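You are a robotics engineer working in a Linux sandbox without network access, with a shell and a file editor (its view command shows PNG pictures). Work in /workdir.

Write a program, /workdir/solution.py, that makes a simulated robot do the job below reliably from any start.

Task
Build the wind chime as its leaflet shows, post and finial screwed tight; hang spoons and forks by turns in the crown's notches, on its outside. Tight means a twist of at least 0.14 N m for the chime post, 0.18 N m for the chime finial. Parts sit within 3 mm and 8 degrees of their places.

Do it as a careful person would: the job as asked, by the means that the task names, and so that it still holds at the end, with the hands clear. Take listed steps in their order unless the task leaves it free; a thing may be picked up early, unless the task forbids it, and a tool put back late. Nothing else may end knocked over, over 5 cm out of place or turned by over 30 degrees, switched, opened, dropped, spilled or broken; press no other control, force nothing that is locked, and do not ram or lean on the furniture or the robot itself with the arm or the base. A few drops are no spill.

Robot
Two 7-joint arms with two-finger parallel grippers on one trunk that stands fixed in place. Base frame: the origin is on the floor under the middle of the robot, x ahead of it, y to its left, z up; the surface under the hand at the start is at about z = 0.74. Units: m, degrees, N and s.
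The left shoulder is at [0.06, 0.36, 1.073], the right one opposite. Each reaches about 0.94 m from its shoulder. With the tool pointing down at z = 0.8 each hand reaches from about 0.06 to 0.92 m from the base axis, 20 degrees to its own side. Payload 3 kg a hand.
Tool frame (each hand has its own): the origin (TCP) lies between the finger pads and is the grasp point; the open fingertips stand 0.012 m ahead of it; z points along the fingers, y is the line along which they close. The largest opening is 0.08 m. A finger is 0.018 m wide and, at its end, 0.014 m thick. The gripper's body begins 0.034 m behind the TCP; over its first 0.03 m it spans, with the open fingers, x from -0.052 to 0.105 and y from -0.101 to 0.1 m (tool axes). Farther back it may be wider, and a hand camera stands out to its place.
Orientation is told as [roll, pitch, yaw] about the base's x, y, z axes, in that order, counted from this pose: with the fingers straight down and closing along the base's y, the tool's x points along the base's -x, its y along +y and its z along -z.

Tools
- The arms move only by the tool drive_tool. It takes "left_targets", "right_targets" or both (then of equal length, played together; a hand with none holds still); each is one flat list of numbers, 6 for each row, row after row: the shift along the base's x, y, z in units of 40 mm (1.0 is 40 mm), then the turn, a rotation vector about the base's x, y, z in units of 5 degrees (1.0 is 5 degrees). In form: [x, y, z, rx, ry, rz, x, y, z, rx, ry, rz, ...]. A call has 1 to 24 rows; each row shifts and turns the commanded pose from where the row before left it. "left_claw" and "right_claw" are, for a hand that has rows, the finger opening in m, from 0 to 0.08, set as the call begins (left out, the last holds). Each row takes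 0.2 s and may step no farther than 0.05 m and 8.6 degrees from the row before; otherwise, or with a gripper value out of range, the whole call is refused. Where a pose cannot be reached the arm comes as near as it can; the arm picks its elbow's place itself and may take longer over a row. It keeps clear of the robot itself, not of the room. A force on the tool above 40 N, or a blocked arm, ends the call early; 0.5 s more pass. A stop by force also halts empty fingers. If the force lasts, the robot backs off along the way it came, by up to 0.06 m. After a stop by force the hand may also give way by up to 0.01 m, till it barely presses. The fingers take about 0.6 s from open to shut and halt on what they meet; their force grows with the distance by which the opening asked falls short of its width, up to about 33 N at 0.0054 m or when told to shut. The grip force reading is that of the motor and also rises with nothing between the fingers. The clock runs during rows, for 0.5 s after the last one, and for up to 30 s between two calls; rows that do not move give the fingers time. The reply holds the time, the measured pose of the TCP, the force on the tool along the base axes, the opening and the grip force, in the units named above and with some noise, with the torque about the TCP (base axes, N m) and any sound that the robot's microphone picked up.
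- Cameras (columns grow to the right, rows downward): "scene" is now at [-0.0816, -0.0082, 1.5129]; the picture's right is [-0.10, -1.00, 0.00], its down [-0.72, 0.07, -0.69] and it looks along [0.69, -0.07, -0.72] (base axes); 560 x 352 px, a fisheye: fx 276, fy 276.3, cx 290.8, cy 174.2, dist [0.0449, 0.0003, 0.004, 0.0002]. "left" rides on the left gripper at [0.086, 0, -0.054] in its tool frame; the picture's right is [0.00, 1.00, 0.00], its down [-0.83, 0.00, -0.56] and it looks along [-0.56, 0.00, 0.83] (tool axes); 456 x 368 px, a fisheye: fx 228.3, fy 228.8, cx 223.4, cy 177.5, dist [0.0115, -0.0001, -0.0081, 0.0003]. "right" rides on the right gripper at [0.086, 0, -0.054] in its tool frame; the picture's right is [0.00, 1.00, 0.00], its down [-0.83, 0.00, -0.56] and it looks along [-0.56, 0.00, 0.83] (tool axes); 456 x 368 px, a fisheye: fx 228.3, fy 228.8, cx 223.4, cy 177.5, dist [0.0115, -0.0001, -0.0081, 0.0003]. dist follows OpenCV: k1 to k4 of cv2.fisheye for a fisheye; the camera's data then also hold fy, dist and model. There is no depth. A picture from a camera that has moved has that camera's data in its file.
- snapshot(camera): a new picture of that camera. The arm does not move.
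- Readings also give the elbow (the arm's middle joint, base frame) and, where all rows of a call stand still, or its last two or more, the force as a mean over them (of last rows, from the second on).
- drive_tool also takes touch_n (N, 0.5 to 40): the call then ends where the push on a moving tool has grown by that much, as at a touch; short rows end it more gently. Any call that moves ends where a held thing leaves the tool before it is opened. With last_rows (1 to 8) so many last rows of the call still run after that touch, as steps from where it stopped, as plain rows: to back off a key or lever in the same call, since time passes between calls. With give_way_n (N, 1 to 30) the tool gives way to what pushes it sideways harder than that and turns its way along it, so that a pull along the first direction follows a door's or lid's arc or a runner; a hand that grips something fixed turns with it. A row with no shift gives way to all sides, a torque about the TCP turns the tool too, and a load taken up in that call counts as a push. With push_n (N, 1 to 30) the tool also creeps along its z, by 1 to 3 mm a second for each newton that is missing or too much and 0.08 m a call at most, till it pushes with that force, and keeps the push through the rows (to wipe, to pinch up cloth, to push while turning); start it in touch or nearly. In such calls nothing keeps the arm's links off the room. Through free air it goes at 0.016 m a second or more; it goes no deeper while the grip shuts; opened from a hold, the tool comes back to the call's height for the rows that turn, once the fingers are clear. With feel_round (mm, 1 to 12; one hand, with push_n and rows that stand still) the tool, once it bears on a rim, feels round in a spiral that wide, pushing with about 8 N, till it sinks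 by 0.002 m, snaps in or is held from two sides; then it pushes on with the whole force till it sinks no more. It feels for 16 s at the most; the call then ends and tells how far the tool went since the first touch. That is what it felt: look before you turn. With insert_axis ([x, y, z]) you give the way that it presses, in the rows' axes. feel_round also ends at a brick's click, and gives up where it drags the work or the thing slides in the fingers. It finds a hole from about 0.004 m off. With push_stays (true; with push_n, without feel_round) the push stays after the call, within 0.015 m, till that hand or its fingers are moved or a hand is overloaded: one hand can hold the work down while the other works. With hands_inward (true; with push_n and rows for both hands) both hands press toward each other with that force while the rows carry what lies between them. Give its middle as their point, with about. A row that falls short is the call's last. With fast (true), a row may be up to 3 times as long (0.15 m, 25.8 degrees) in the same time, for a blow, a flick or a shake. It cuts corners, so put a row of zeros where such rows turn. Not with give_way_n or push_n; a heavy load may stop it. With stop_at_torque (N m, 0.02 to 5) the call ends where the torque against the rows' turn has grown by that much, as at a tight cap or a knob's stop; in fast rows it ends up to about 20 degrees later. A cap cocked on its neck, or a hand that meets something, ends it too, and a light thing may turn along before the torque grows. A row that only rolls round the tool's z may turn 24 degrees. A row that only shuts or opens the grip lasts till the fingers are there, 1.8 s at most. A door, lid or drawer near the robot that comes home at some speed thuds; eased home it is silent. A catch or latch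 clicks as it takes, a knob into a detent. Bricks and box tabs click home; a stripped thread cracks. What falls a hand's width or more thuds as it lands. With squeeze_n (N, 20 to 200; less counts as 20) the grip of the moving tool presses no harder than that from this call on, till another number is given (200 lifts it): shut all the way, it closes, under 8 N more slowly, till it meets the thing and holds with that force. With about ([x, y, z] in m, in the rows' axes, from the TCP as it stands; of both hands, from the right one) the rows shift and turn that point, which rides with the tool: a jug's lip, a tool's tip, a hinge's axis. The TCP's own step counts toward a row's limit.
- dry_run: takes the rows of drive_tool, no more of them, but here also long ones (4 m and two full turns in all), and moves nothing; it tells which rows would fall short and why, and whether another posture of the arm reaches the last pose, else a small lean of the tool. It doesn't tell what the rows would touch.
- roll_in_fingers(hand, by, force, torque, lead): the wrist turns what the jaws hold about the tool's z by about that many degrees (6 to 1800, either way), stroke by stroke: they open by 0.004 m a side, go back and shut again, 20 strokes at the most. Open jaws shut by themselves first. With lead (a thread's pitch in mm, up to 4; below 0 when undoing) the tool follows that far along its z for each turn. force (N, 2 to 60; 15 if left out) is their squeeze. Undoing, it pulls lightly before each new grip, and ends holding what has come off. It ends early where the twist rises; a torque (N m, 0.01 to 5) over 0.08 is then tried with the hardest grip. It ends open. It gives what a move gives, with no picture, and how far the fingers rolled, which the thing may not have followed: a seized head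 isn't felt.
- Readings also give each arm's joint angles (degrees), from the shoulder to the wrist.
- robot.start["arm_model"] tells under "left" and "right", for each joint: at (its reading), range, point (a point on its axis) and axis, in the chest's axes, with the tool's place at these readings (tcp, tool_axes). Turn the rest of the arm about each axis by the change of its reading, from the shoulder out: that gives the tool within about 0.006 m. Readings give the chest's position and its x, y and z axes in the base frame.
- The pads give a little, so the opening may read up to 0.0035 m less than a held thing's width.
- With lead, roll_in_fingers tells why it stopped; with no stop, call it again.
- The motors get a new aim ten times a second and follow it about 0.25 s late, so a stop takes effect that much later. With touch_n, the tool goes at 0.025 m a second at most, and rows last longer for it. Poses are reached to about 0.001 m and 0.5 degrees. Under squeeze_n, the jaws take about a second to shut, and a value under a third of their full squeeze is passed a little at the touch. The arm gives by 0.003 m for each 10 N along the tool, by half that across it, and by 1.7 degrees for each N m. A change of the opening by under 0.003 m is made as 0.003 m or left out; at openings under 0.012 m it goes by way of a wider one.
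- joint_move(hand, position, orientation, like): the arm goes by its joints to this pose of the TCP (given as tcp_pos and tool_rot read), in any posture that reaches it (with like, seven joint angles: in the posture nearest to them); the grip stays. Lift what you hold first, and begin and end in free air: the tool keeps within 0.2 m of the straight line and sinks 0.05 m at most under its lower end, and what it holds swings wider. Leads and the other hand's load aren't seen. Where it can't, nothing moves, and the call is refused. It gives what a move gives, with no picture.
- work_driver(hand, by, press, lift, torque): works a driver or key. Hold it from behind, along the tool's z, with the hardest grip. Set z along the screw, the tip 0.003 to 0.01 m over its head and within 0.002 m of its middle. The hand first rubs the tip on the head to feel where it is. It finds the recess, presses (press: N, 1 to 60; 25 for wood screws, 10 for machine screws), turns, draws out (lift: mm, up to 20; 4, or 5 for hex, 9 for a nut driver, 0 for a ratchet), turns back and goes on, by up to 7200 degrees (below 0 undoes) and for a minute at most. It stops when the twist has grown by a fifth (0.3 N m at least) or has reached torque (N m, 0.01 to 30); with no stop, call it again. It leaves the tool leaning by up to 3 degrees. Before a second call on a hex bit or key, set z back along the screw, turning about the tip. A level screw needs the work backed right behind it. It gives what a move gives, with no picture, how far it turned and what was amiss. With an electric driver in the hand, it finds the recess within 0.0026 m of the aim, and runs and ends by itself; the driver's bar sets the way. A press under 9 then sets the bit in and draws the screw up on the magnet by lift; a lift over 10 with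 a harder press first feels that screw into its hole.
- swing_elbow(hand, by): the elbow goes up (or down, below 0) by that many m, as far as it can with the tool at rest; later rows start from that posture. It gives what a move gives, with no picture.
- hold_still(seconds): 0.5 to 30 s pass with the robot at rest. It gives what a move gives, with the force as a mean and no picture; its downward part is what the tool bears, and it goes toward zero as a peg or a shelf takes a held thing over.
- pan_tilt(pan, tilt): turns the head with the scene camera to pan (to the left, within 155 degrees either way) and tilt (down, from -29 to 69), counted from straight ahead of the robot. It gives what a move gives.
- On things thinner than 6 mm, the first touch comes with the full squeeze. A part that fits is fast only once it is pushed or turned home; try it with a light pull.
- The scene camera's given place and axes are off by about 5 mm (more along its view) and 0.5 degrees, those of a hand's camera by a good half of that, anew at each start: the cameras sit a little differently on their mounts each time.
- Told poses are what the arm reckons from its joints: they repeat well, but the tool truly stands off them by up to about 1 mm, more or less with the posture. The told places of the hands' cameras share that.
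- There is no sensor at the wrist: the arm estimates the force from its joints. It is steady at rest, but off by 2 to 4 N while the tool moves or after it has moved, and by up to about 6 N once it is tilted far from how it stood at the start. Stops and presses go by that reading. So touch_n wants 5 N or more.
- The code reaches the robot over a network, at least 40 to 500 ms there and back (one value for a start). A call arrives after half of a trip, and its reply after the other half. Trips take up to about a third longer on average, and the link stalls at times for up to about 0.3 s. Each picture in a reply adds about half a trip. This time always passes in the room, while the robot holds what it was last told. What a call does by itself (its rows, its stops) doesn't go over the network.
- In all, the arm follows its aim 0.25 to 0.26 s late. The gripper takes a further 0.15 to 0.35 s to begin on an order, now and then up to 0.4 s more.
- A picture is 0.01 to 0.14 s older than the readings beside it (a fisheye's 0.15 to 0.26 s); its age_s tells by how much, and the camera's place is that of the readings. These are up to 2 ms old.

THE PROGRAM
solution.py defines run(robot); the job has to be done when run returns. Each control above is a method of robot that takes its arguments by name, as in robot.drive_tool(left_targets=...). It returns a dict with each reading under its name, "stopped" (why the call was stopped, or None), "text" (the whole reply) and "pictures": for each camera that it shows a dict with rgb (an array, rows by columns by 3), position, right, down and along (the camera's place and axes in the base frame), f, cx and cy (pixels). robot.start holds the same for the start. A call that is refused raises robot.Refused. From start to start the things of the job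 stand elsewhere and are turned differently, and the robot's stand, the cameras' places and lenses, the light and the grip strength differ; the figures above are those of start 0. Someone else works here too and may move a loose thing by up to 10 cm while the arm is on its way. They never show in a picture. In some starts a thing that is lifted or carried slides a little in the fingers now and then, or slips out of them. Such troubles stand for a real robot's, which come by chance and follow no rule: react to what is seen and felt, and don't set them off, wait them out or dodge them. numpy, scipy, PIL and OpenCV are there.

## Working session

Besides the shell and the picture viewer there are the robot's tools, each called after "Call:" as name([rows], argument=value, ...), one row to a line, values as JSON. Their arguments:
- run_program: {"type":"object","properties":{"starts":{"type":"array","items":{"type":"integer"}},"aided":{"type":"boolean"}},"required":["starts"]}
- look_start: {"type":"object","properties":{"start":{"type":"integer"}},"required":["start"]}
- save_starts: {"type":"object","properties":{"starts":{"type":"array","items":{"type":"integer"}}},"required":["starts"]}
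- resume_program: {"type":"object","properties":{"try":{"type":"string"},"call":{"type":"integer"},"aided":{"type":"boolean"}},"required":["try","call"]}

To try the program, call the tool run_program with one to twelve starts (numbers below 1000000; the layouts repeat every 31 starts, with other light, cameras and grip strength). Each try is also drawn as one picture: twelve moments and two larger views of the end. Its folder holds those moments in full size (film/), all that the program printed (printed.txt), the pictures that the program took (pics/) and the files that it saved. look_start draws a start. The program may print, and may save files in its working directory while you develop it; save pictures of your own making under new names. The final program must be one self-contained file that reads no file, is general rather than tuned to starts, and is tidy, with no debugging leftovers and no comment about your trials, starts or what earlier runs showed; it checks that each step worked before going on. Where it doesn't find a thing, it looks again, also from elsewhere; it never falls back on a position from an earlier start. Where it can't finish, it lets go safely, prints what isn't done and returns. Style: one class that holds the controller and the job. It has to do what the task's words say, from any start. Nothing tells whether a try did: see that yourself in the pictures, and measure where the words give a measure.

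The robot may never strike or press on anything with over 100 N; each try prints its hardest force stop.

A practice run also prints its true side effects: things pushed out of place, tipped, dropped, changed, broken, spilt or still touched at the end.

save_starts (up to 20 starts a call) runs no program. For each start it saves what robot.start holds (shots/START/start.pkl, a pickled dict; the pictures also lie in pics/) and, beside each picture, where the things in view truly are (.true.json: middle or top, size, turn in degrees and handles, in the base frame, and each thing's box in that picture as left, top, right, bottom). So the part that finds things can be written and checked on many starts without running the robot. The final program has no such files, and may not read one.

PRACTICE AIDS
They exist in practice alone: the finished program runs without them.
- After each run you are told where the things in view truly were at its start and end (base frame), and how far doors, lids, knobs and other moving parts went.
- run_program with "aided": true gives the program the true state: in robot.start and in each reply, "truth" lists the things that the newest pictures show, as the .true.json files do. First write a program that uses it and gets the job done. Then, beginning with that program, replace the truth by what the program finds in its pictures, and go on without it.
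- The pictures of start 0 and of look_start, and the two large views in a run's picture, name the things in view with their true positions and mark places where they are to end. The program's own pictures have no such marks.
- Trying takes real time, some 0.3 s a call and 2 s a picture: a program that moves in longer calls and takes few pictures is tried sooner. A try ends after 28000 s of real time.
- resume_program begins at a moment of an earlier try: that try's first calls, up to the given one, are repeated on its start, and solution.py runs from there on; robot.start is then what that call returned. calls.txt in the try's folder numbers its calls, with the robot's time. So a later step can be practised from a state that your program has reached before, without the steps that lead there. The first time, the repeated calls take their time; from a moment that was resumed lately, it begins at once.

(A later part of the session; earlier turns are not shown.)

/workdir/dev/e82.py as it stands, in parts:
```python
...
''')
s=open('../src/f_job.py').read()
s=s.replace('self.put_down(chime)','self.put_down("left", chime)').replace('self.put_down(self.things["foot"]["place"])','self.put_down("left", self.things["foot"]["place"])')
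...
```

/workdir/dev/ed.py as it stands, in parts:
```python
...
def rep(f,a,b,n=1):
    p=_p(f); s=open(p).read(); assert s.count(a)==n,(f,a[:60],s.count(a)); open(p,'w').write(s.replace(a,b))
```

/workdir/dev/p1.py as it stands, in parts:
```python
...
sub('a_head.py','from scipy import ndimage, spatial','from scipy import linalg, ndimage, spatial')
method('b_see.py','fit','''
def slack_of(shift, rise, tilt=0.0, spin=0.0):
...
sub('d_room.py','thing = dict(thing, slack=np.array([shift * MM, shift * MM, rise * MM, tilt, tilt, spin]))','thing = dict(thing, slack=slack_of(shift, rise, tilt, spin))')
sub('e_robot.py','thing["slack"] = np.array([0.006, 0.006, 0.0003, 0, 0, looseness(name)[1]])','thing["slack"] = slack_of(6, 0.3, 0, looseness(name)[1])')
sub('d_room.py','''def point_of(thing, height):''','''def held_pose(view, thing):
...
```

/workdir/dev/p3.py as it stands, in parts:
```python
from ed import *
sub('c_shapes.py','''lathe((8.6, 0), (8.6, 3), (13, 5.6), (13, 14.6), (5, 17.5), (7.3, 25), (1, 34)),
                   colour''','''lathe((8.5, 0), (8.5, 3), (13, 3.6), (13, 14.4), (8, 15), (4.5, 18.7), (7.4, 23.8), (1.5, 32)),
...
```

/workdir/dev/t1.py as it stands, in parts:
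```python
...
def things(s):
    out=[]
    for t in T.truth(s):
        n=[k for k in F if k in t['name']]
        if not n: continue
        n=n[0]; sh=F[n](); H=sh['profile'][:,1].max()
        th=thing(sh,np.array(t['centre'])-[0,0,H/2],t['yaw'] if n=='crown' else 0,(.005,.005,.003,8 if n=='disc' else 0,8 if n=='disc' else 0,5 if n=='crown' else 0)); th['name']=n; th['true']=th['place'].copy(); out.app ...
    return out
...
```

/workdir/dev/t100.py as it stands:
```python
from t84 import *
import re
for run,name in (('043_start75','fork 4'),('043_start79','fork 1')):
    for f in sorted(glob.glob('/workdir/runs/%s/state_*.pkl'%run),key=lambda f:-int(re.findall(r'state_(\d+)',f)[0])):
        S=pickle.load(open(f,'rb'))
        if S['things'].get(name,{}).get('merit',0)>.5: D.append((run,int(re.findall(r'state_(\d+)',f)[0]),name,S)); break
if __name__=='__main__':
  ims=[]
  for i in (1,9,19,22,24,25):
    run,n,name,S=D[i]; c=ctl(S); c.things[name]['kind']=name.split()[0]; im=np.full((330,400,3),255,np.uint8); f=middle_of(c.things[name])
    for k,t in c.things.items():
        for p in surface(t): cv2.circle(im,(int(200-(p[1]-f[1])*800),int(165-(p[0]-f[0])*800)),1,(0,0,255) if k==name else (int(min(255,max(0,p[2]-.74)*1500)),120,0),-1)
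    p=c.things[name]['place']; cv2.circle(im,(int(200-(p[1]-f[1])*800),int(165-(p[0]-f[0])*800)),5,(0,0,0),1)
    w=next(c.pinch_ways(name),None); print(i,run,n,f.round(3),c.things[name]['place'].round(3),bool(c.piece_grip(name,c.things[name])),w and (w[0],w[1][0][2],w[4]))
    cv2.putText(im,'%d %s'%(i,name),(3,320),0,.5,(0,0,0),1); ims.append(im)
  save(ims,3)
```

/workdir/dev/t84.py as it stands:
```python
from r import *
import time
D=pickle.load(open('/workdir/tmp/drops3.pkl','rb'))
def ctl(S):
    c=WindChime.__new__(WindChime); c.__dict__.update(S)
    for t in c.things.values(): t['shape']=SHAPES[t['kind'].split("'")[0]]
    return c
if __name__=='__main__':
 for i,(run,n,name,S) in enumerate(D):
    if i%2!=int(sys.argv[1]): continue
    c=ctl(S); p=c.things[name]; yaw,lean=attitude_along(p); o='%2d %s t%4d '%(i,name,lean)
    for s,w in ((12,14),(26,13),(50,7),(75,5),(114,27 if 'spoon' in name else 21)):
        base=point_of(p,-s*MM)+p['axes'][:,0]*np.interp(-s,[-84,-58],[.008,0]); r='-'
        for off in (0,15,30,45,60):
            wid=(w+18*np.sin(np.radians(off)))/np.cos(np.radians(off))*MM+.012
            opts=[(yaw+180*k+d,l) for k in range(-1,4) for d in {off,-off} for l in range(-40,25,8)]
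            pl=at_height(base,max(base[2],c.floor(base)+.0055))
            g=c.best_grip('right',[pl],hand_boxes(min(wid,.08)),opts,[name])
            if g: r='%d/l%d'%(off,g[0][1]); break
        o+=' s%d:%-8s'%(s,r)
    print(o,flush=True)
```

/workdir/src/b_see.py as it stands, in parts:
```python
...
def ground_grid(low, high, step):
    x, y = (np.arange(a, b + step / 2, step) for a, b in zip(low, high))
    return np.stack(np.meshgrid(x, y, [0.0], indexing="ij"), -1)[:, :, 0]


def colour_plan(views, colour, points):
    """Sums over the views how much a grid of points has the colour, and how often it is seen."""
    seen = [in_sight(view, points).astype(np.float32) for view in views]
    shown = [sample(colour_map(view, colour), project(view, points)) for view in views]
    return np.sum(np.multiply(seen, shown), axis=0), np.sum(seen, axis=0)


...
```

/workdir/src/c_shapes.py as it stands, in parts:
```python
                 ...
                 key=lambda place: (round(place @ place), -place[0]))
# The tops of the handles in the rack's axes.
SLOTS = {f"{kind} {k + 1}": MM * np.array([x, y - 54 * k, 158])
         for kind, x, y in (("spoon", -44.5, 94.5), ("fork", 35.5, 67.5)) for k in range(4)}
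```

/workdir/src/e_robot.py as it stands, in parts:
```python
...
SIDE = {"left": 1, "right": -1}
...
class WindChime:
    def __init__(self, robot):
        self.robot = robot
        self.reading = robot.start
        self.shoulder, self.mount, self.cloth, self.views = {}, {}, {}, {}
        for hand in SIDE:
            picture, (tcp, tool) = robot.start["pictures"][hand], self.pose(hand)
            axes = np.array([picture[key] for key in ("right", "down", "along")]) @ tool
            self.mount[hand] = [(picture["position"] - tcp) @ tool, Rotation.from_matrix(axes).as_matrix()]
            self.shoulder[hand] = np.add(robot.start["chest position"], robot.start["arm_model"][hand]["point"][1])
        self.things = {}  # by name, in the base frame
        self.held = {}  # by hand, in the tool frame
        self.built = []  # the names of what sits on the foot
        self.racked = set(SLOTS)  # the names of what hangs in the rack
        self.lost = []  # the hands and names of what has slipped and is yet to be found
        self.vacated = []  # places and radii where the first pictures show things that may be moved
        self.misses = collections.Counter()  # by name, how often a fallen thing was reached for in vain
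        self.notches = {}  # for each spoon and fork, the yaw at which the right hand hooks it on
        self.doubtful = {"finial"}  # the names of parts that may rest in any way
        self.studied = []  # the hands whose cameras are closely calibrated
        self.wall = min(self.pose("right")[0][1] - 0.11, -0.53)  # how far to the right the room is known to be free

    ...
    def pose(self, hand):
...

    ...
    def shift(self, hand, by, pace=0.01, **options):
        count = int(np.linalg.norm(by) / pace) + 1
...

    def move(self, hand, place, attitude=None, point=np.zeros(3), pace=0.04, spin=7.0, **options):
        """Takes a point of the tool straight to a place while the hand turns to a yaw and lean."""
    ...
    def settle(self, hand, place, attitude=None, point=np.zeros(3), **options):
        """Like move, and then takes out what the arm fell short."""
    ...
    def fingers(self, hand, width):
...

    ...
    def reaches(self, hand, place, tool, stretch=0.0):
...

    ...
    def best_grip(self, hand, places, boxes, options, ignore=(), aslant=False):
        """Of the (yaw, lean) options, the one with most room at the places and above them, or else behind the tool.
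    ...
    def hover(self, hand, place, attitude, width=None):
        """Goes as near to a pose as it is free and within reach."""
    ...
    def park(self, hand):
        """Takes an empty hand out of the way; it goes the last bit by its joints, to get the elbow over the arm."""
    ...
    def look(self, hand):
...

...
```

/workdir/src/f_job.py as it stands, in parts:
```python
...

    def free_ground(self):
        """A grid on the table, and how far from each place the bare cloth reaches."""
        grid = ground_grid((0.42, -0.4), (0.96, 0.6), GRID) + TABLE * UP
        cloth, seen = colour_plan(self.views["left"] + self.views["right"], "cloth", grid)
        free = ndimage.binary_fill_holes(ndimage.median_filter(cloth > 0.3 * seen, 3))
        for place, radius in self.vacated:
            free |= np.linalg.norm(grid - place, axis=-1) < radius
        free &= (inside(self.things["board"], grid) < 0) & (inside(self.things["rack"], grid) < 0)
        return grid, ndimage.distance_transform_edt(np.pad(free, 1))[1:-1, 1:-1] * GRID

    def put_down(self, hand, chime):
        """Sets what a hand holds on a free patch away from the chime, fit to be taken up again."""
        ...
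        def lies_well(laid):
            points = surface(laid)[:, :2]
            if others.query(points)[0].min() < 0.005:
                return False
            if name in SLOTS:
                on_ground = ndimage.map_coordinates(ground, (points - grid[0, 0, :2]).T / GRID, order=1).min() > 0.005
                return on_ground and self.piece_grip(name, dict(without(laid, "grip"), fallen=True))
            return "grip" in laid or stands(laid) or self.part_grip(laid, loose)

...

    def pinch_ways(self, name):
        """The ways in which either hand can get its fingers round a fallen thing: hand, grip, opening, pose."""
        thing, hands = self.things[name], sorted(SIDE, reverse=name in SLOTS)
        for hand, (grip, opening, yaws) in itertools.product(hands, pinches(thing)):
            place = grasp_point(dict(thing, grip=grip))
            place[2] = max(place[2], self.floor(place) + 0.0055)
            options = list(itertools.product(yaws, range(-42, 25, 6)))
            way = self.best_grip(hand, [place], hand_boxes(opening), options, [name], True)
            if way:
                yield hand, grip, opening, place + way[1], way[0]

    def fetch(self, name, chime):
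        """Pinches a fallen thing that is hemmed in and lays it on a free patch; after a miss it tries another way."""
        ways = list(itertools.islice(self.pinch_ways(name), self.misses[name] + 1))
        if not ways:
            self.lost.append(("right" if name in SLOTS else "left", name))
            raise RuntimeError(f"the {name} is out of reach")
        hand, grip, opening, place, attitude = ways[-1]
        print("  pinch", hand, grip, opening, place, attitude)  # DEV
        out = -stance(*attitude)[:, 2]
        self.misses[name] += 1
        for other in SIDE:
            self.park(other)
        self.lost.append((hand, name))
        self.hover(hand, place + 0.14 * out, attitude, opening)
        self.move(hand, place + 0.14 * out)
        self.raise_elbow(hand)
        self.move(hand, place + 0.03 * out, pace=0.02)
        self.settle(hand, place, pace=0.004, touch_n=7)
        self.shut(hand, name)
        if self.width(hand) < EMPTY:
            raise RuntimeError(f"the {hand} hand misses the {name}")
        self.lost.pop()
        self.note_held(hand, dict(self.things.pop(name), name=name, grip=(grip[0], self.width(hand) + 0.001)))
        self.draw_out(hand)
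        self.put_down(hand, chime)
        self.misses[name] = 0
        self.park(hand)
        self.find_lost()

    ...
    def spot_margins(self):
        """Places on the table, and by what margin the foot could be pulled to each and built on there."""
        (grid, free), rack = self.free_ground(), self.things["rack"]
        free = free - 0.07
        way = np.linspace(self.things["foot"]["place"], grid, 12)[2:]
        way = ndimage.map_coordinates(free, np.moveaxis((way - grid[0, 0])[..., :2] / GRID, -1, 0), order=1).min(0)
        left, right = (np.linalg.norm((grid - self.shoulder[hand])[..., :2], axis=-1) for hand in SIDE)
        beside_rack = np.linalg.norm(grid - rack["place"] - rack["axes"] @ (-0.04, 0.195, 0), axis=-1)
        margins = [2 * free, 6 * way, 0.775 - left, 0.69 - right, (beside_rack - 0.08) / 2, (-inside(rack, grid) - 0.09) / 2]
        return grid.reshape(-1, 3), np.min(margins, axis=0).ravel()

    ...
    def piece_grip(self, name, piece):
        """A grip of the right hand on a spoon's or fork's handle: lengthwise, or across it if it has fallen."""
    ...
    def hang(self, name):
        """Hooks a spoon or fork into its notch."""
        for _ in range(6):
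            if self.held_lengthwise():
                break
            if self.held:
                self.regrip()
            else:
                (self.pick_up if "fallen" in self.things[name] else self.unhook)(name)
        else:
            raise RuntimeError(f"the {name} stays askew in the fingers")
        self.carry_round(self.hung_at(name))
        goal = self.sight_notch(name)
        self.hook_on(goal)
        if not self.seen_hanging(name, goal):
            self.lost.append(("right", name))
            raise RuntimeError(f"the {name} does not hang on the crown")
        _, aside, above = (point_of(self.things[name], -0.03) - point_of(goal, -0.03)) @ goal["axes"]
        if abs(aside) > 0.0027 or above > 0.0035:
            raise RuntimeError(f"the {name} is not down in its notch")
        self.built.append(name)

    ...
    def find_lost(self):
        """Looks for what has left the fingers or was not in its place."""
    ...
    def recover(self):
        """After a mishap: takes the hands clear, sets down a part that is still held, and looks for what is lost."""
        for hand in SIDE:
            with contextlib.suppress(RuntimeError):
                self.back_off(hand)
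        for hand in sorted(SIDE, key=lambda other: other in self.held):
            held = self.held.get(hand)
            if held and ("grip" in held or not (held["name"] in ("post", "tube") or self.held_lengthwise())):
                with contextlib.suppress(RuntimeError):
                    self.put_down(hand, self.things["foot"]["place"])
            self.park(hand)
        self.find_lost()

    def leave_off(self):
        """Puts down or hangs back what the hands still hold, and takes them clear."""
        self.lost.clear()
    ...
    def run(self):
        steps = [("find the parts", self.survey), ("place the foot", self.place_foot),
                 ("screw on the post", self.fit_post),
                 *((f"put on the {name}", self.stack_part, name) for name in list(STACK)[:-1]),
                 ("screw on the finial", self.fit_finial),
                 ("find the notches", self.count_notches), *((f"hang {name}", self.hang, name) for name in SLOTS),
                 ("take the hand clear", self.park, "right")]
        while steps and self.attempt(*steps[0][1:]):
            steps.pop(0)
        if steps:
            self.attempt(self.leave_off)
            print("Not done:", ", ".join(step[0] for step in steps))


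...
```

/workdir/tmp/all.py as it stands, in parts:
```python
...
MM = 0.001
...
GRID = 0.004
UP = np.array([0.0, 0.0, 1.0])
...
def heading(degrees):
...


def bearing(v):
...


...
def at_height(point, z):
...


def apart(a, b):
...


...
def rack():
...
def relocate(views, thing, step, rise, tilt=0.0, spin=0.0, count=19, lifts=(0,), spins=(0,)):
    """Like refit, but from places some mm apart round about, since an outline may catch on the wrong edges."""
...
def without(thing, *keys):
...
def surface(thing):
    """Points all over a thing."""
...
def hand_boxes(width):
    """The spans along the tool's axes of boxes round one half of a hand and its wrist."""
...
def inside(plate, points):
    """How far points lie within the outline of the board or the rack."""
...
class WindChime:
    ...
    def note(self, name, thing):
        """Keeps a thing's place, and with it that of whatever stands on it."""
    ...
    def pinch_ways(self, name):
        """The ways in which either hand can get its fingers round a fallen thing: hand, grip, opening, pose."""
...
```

```bash
cd /workdir/dev; cat > t129.py <<'E'
from t100 import *
I=(1,9,11,19,20,22,24,25)
for i in I[int(sys.argv[1])::2]:
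    run,n,name,S=D[i]; c=ctl(S); c.things[name]['kind']=name.split()[0]; o=[]; rack=c.things['rack']
    for d in ((0,-.045),(0,-.09),(0,-.5)):
        c.note('rack',dict(rack,place=rack['place']+rack['axes']@(*d,0)))
        w=next((w for w in c.pinch_ways(name)),None)
        o.append(w and (w[0][0],float(w[1][0][2]),np.round(w[4]).tolist()))
    print(i,round(c.wall,2),'end',round(surface(rack)[:,1].min(),2),*o,flush=True)
E
time (python t129.py 0 > ../tmp/o1 & python t129.py 1 > ../tmp/o2; wait); cat ../tmp/o1 ../tmp/o2 | sort -n
```

```text
1 -0.59 end -0.41 ('r', -0.07, [-55.0, -24.0]) ('r', -0.07, [-55.0, -24.0]) ('r', -0.07, [-55.0, -24.0])
9 -0.64 end -0.46 None ('r', -0.116, [-62.0, -24.0]) ('r', -0.116, [-62.0, -30.0])
11 -0.59 end -0.47 ('r', -0.114, [-27.0, -24.0]) ('r', -0.114, [-27.0, -24.0]) ('r', -0.114, [-27.0, -24.0])
19 -0.64 end -0.49 ('r', -0.045, [-46.0, -6.0]) ('r', -0.116, [-26.0, -24.0]) ('r', -0.116, [-26.0, -24.0])
20 -0.74 end -0.6 ('r', -0.07, [142.0, 24.0]) ('r', -0.114, [-28.0, -24.0]) ('r', -0.114, [-28.0, -24.0])
22 -0.74 end -0.6 None ('r', -0.116, [132.0, 24.0]) ('r', -0.116, [-48.0, -30.0])
24 -0.54 end -0.32 None None ('r', -0.116, [77.0, 6.0])
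25 -0.69 end -0.53 ('r', -0.045, [-82.0, 0.0]) ('r', -0.116, [-32.0, -18.0]) ('r', -0.116, [-32.0, -18.0])
real	1m35.071s
user	2m11.765s
sys	0m0.235s
```

```bash
cd /workdir/dev; python - <<'E'
from ed import *
rep('c_shapes.py','''# The tops of the handles in the rack's axes.
''','''# In the rack's axes: a place between two spoons at which its rail can be held, and the tops of the handles.
RAIL = MM * np.array([-40, 13.5, 134])
''')
rep('e_robot.py','''        self.vacated = []  #''','''        self.rack_home = None  # where the rack belongs, while it is slid aside
        self.vacated = []  #''')
rep('f_job.py','ground_grid((0.42, -0.4), (0.96, 0.6), GRID)','ground_grid((0.42, self.wall + 0.02), (0.96, 0.6), GRID)')
rep('f_job.py','''        free &= (inside(self.things["board"], grid) < 0) & (inside(self.things["rack"], grid) < 0)
''','''        for name in plates:
            free &= inside(self.things[name], grid) < 0
''')
rep('f_job.py','''    def free_ground(self):
        """A grid on the table, and how far from each place the bare cloth reaches."""
''','''    def free_ground(self, plates=("board", "rack")):
        """A grid on the table, and how far from each place the cloth reaches that the plates leave bare."""
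''')
rep('f_job.py','''        for place, radius in self.vacated:
''','''        free |= inside(self.things["rack"], grid) > -0.02
        for place, radius in self.vacated:
''') if 0 else None
rep('f_job.py','''        if not ways:
            self.lost.append(("right" if name in SLOTS else "left", name))
            raise RuntimeError(f"the {name} is out of reach")
''','''        if len(ways) <= self.misses[name] and self.rack_home is None and self.clear_rack(name):
            return
        if not ways:
            self.lost.append(("right" if name in SLOTS else "left", name))
            raise RuntimeError(f"the {name} is out of reach")
''')
rep('f_job.py','''    def pinch_ways(self, name):
''','''    def rail_grip(self, way):
        """A grip of the right hand in which it can slide the rack by its rail."""
        rack = self.things["rack"]
        start = rack["place"] + rack["axes"] @ RAIL
        options = [(bearing(rack["axes"][:, 0]) + aside, lean) for aside in (-90, 90) for lean in (0, 8, -8)]
        return self.best_grip("right", [start, start + way], hand_boxes(0.02), options, ["rack", *self.racked])

    def sight_rack(self):
        """Fits the rack anew from above its rail; tells whether it is about where it was."""
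        rack = relocate([self.look("right")], self.things["rack"], 4, 0.1, 0, 3, spins=(0, -5, 5))
        print("  rack", ((rack["place"] - self.things["rack"]["place"]) * 1000).round(1), round(bearing(rack["axes"][:, 0]), 1), round(rack["support"], 2))  # DEV
        if rack["support"] > 0.35:
            self.note("rack", rack)
        return rack["support"] > 0.35

    def slide_rack(self, place):
        """Slides the rack to a place, with all that hangs on it."""
        hand, rack = "right", self.things["rack"]
        grip = self.rail_grip(place - rack["place"])
        if grip is None:
            raise RuntimeError("the rack's rail is out of reach")
        for other in SIDE:
            self.park(other)
        self.lost.append((hand, "rack"))
        self.hover(hand, rack["place"] + rack["axes"] @ RAIL + 0.07 * UP, grip[0], 0.08)
        if not self.sight_rack():
            raise RuntimeError("the rack is not where it was")
        rack = self.things["rack"]
        rail = rack["place"] + rack["axes"] @ RAIL
        self.move(hand, rail + 0.04 * UP, width=0.02)
        if not self.settle(hand, rail, pace=0.004, touch_n=7):
            raise RuntimeError("something is in the way of the rack's rail")
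        self.fingers(hand, 0)
        self.shift(hand, at_height(place - rack["place"], 0), pace=0.004, touch_n=15)
        self.note("rack", dict(rack, place=rack["place"] + at_height(self.pose(hand)[0] - rail, 0)))
        self.fingers(hand, 0.02)
        self.shift(hand, 0.07 * UP)
        self.fingers(hand, 0.08)
        if self.sight_rack():
            self.lost.pop()
        self.find_lost()

    def clear_rack(self, name):
        """Slides the rack away from a thing that has fallen near it, if there is room; tells whether it did."""
        rack, points, (grid, cloth) = self.things["rack"], surface(self.things[name]), self.free_ground(["board"])
        ways = [far * heading(a) for far in (0.11, 0.08, 0.05) for a in range(-150, -29, 10)]
        ways = [way for way in ways if level_at(grid, cloth, surface(rack) + way).min() > 0.005]
        for way in sorted(ways, key=lambda way: inside(rack, points - way).mean()):
            if -0.15 < inside(rack, points).mean() > inside(rack, points - way).mean() + 0.02 and self.rail_grip(way):
                self.rack_home = rack["place"]
                self.misses[name] = 0
                self.lost.append(("right" if name in SLOTS else "left", name))
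                self.slide_rack(rack["place"] + way)
                return True
        return False

    def return_rack(self):
        """Slides the rack back if it has been slid aside."""
        for _ in range(3):
            if self.rack_home is None or apart(self.things["rack"]["place"], self.rack_home) < 0.012:
                self.rack_home = None
                return
            self.slide_rack(self.rack_home)
        raise RuntimeError("the rack does not go back")

    def pinch_ways(self, name):
''')
rep('f_job.py','''                on_ground = ndimage.map_coordinates(ground, (points - grid[0, 0, :2]).T / GRID, order=1).min() > 0.005
                return on_ground and self.piece_grip(name, dict(without(laid, "grip"), fallen=True))
''','''                return (level_at(grid, ground, points).min() > 0.005
                        and self.piece_grip(name, dict(without(laid, "grip"), fallen=True)))
''')
rep('f_job.py','''        way = np.linspace(self.things["foot"]["place"], grid, 12)[2:]
        way = ndimage.map_coordinates(free, np.moveaxis((way - grid[0, 0])[..., :2] / GRID, -1, 0), order=1).min(0)
''','''        way = level_at(grid, free, np.linspace(self.things["foot"]["place"], grid, 12)[2:]).min(0)
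''')
rep('b_see.py','''def colour_plan(views''','''def level_at(grid, levels, points):
    """Interpolates levels that are given on a grid of the table at other points."""
    return ndimage.map_coordinates(levels, np.moveaxis((points[..., :2] - grid[0, 0, :2]) / GRID, -1, 0), order=1)


def colour_plan(views''')
rep('f_job.py','''        """Hooks a spoon or fork into its notch."""
        for _ in range(6):
''','''        """Hooks a spoon or fork into its notch."""
        if name in self.racked:
            self.return_rack()
        for _ in range(8):
''')
rep('f_job.py','''                 ("take the hand clear", self.park, "right")]''','''                 ("put back the rack", self.return_rack), ("take the hand clear", self.park, "right")]''')
rep('f_job.py','''                self.put_down(hand, self.things["foot"]["place"])
            self.park(hand)

    def attempt''','''                self.put_down(hand, self.things["foot"]["place"])
        self.return_rack()
        for hand in SIDE:
            self.park(hand)

    def attempt''')
E
cat x5.py; grep -a "^#" ../runs/043_start79/log.txt | tail -22 | tr '\n' ';';  grep -a "^#" ../runs/043_start75/log.txt | tail -18 | tr '\n' ';'
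```

```text
def _try(c, step, *a, n=4):
    for again in range(n):
        try:
            if again: c.recover()
            step(*a); return True
        except (RuntimeError, ValueError, LookupError, c.robot.Refused) as e:
            print('Trouble:', e)
            if not isinstance(e, RuntimeError): print(_tb.format_exc())
            if 'not to be found' in str(e) or 'out of reach' in str(e): break
    return False
def _script(c):
    run, n, plan = _CASE
    _restore(c, run, n)
    _DROP['plan'].update(plan)
    for name in SLOTS:
        if name in c.built: continue
        if name not in plan and _ONLY: break
        if not _try(c, c.hang, name):
            c.lost.clear()
            if c.held: break
            print('Not done:', name); c.recover()
    c.park('right')
#626 fit_finial;#643 recover;#653 fit_finial;#705 count_notches;#708 hang spoon 1;#747 hang spoon 2;#783 hang spoon 3;#817 hang spoon 4;#854 hang fork 1;#877 recover;#908 hang fork 1;#908 recover;#913 hang fork 1;#913 recover;#913 hang fork 1;#913 recover;#913 hang fork 1;#913 recover;#913 hang fork 1;#913 recover;#913 hang fork 1;#913 leave_off;#1453 hang spoon 4;#1487 hang fork 1;#1529 hang fork 2;#1560 hang fork 3;#1602 hang fork 4;#1621 recover;#1652 hang fork 4;#1652 recover;#1657 hang fork 4;#1657 recover;#1657 hang fork 4;#1657 recover;#1657 hang fork 4;#1657 recover;#1657 hang fork 4;#1657 recover;#1657 hang fork 4;#1657 leave_off;
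```

```bash
cd /workdir; ls src dev | head -c 1500; wc -l src/*.py; cat dev/build.sh; cat dev/mk.sh; cat dev/x5.py
```

```text
dev:
base.py
build.sh
debug.py
dr.sh
e1.py
e10.py
e11.py
e12.py
e2.py
e3.py
e4.py
e5.py
e6.py
e7.py
e8.py
e80.py
e81.py
e82.py
e83.py
e84.py
e9.py
ed.py
fk.py
hk.py
inject.py
kin.py
lg.sh
mall.sh
mk.sh
mock.py
old_shapes.py
p1.py
p10.py
p11.py
p12.py
p13.py
p14.py
p15.py
p2.py
p3.py
p4.py
p5.py
p6.py
p7.py
p8.py
p9.py
pk.py
r.py
sk.sh
slips.py
slips2.py
t1.py
t10.py
t100.py
t101.py
t102.py
t103.py
t104.py
t105.py
t11.py
t12.py
t120.py
t121.py
t122.py
t123.py
t124.py
t125.py
t126.py
t127.py
t128.py
t129.py
t13.py
t14.py
t15.py
t16.py
t17.py
t18.py
t19.py
t2.py
t20.py
t21.py
t22.py
t23.py
t24.py
t25.py
t26.py
t27.py
t28.py
t29.py
t3.py
t30.py
t31.py
t32.py
t33.py
t34.py
t35.py
t36.py
t37.py
t38.py
t39.py
t4.py
t40.py
t41.py
t42.py
t43.py
t44.py
t45.py
t46.py
t47.py
t48.py
t49.py
t5.py
t50.py
t51.py
t52.py
t53.py
t54.py
t54b.py
t55.py
t56.py
t57.py
t58.py
t59.py
t6.py
t60.py
t61.py
t62.py
t63.py
t64.py
t65.py
t66.py
t7.py
t70.py
t71.py
t72.py
t73.py
t8.py
t80.py
t81.py
t82.py
t83.py
t84.py
t85.py
t9.py
t90.py
t91.py
t92.py
t93.py
t94.py
t95.py
t96.py
t97.py
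t98.py
t99.py
tools.py
tr.sh
v.py
x1.py
x2.py
x3.py
x4.py
x5.py
x6.py
x7.py
x8.py
x9.py

src:
a_head.py
b_see.py
c_shapes.py
d_room.py
e_robot.py
f_job.py
    54 src/a_head.py
   372 src/b_see.py
   103 src/c_shapes.py
   284 src/d_room.py
   488 src/e_robot.py
   968 src/f_job.py
  2269 total
#!/bin/bash
cd /workdir
if [ "$1" = final ]; then cat src/*.py | grep -v '# DEV$' > solution.py
else cat src/*.py dev/debug.py $2 > solution.py; fi
python -c "import ast;ast.parse(open('/workdir/solution.py').read())" && wc -l solution.py
mk () 
{ 
    ( echo "_CASE=$1; _ONLY=True";
    cat dev/inject.py dev/x5.py ) > tmp/x.py;
    dev/build.sh dev tmp/x.py
}
def _try(c, step, *a, n=4):
    for again in range(n):
        try:
            if again: c.recover()
            step(*a); return True
        except (RuntimeError, ValueError, LookupError, c.robot.Refused) as e:
            print('Trouble:', e)
            if not isinstance(e, RuntimeError): print(_tb.format_exc())
            if 'not to be found' in str(e) or 'out of reach' in str(e): break
    return False
def _script(c):
    run, n, plan = _CASE
    _restore(c, run, n)
    _DROP['plan'].update(plan)
    for name in SLOTS:
        if name in c.built: continue
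        if name not in plan and _ONLY: break
        if not _try(c, c.hang, name):
            c.lost.clear()
            if c.held: break
            print('Not done:', name); c.recover()
    c.park('right')
```

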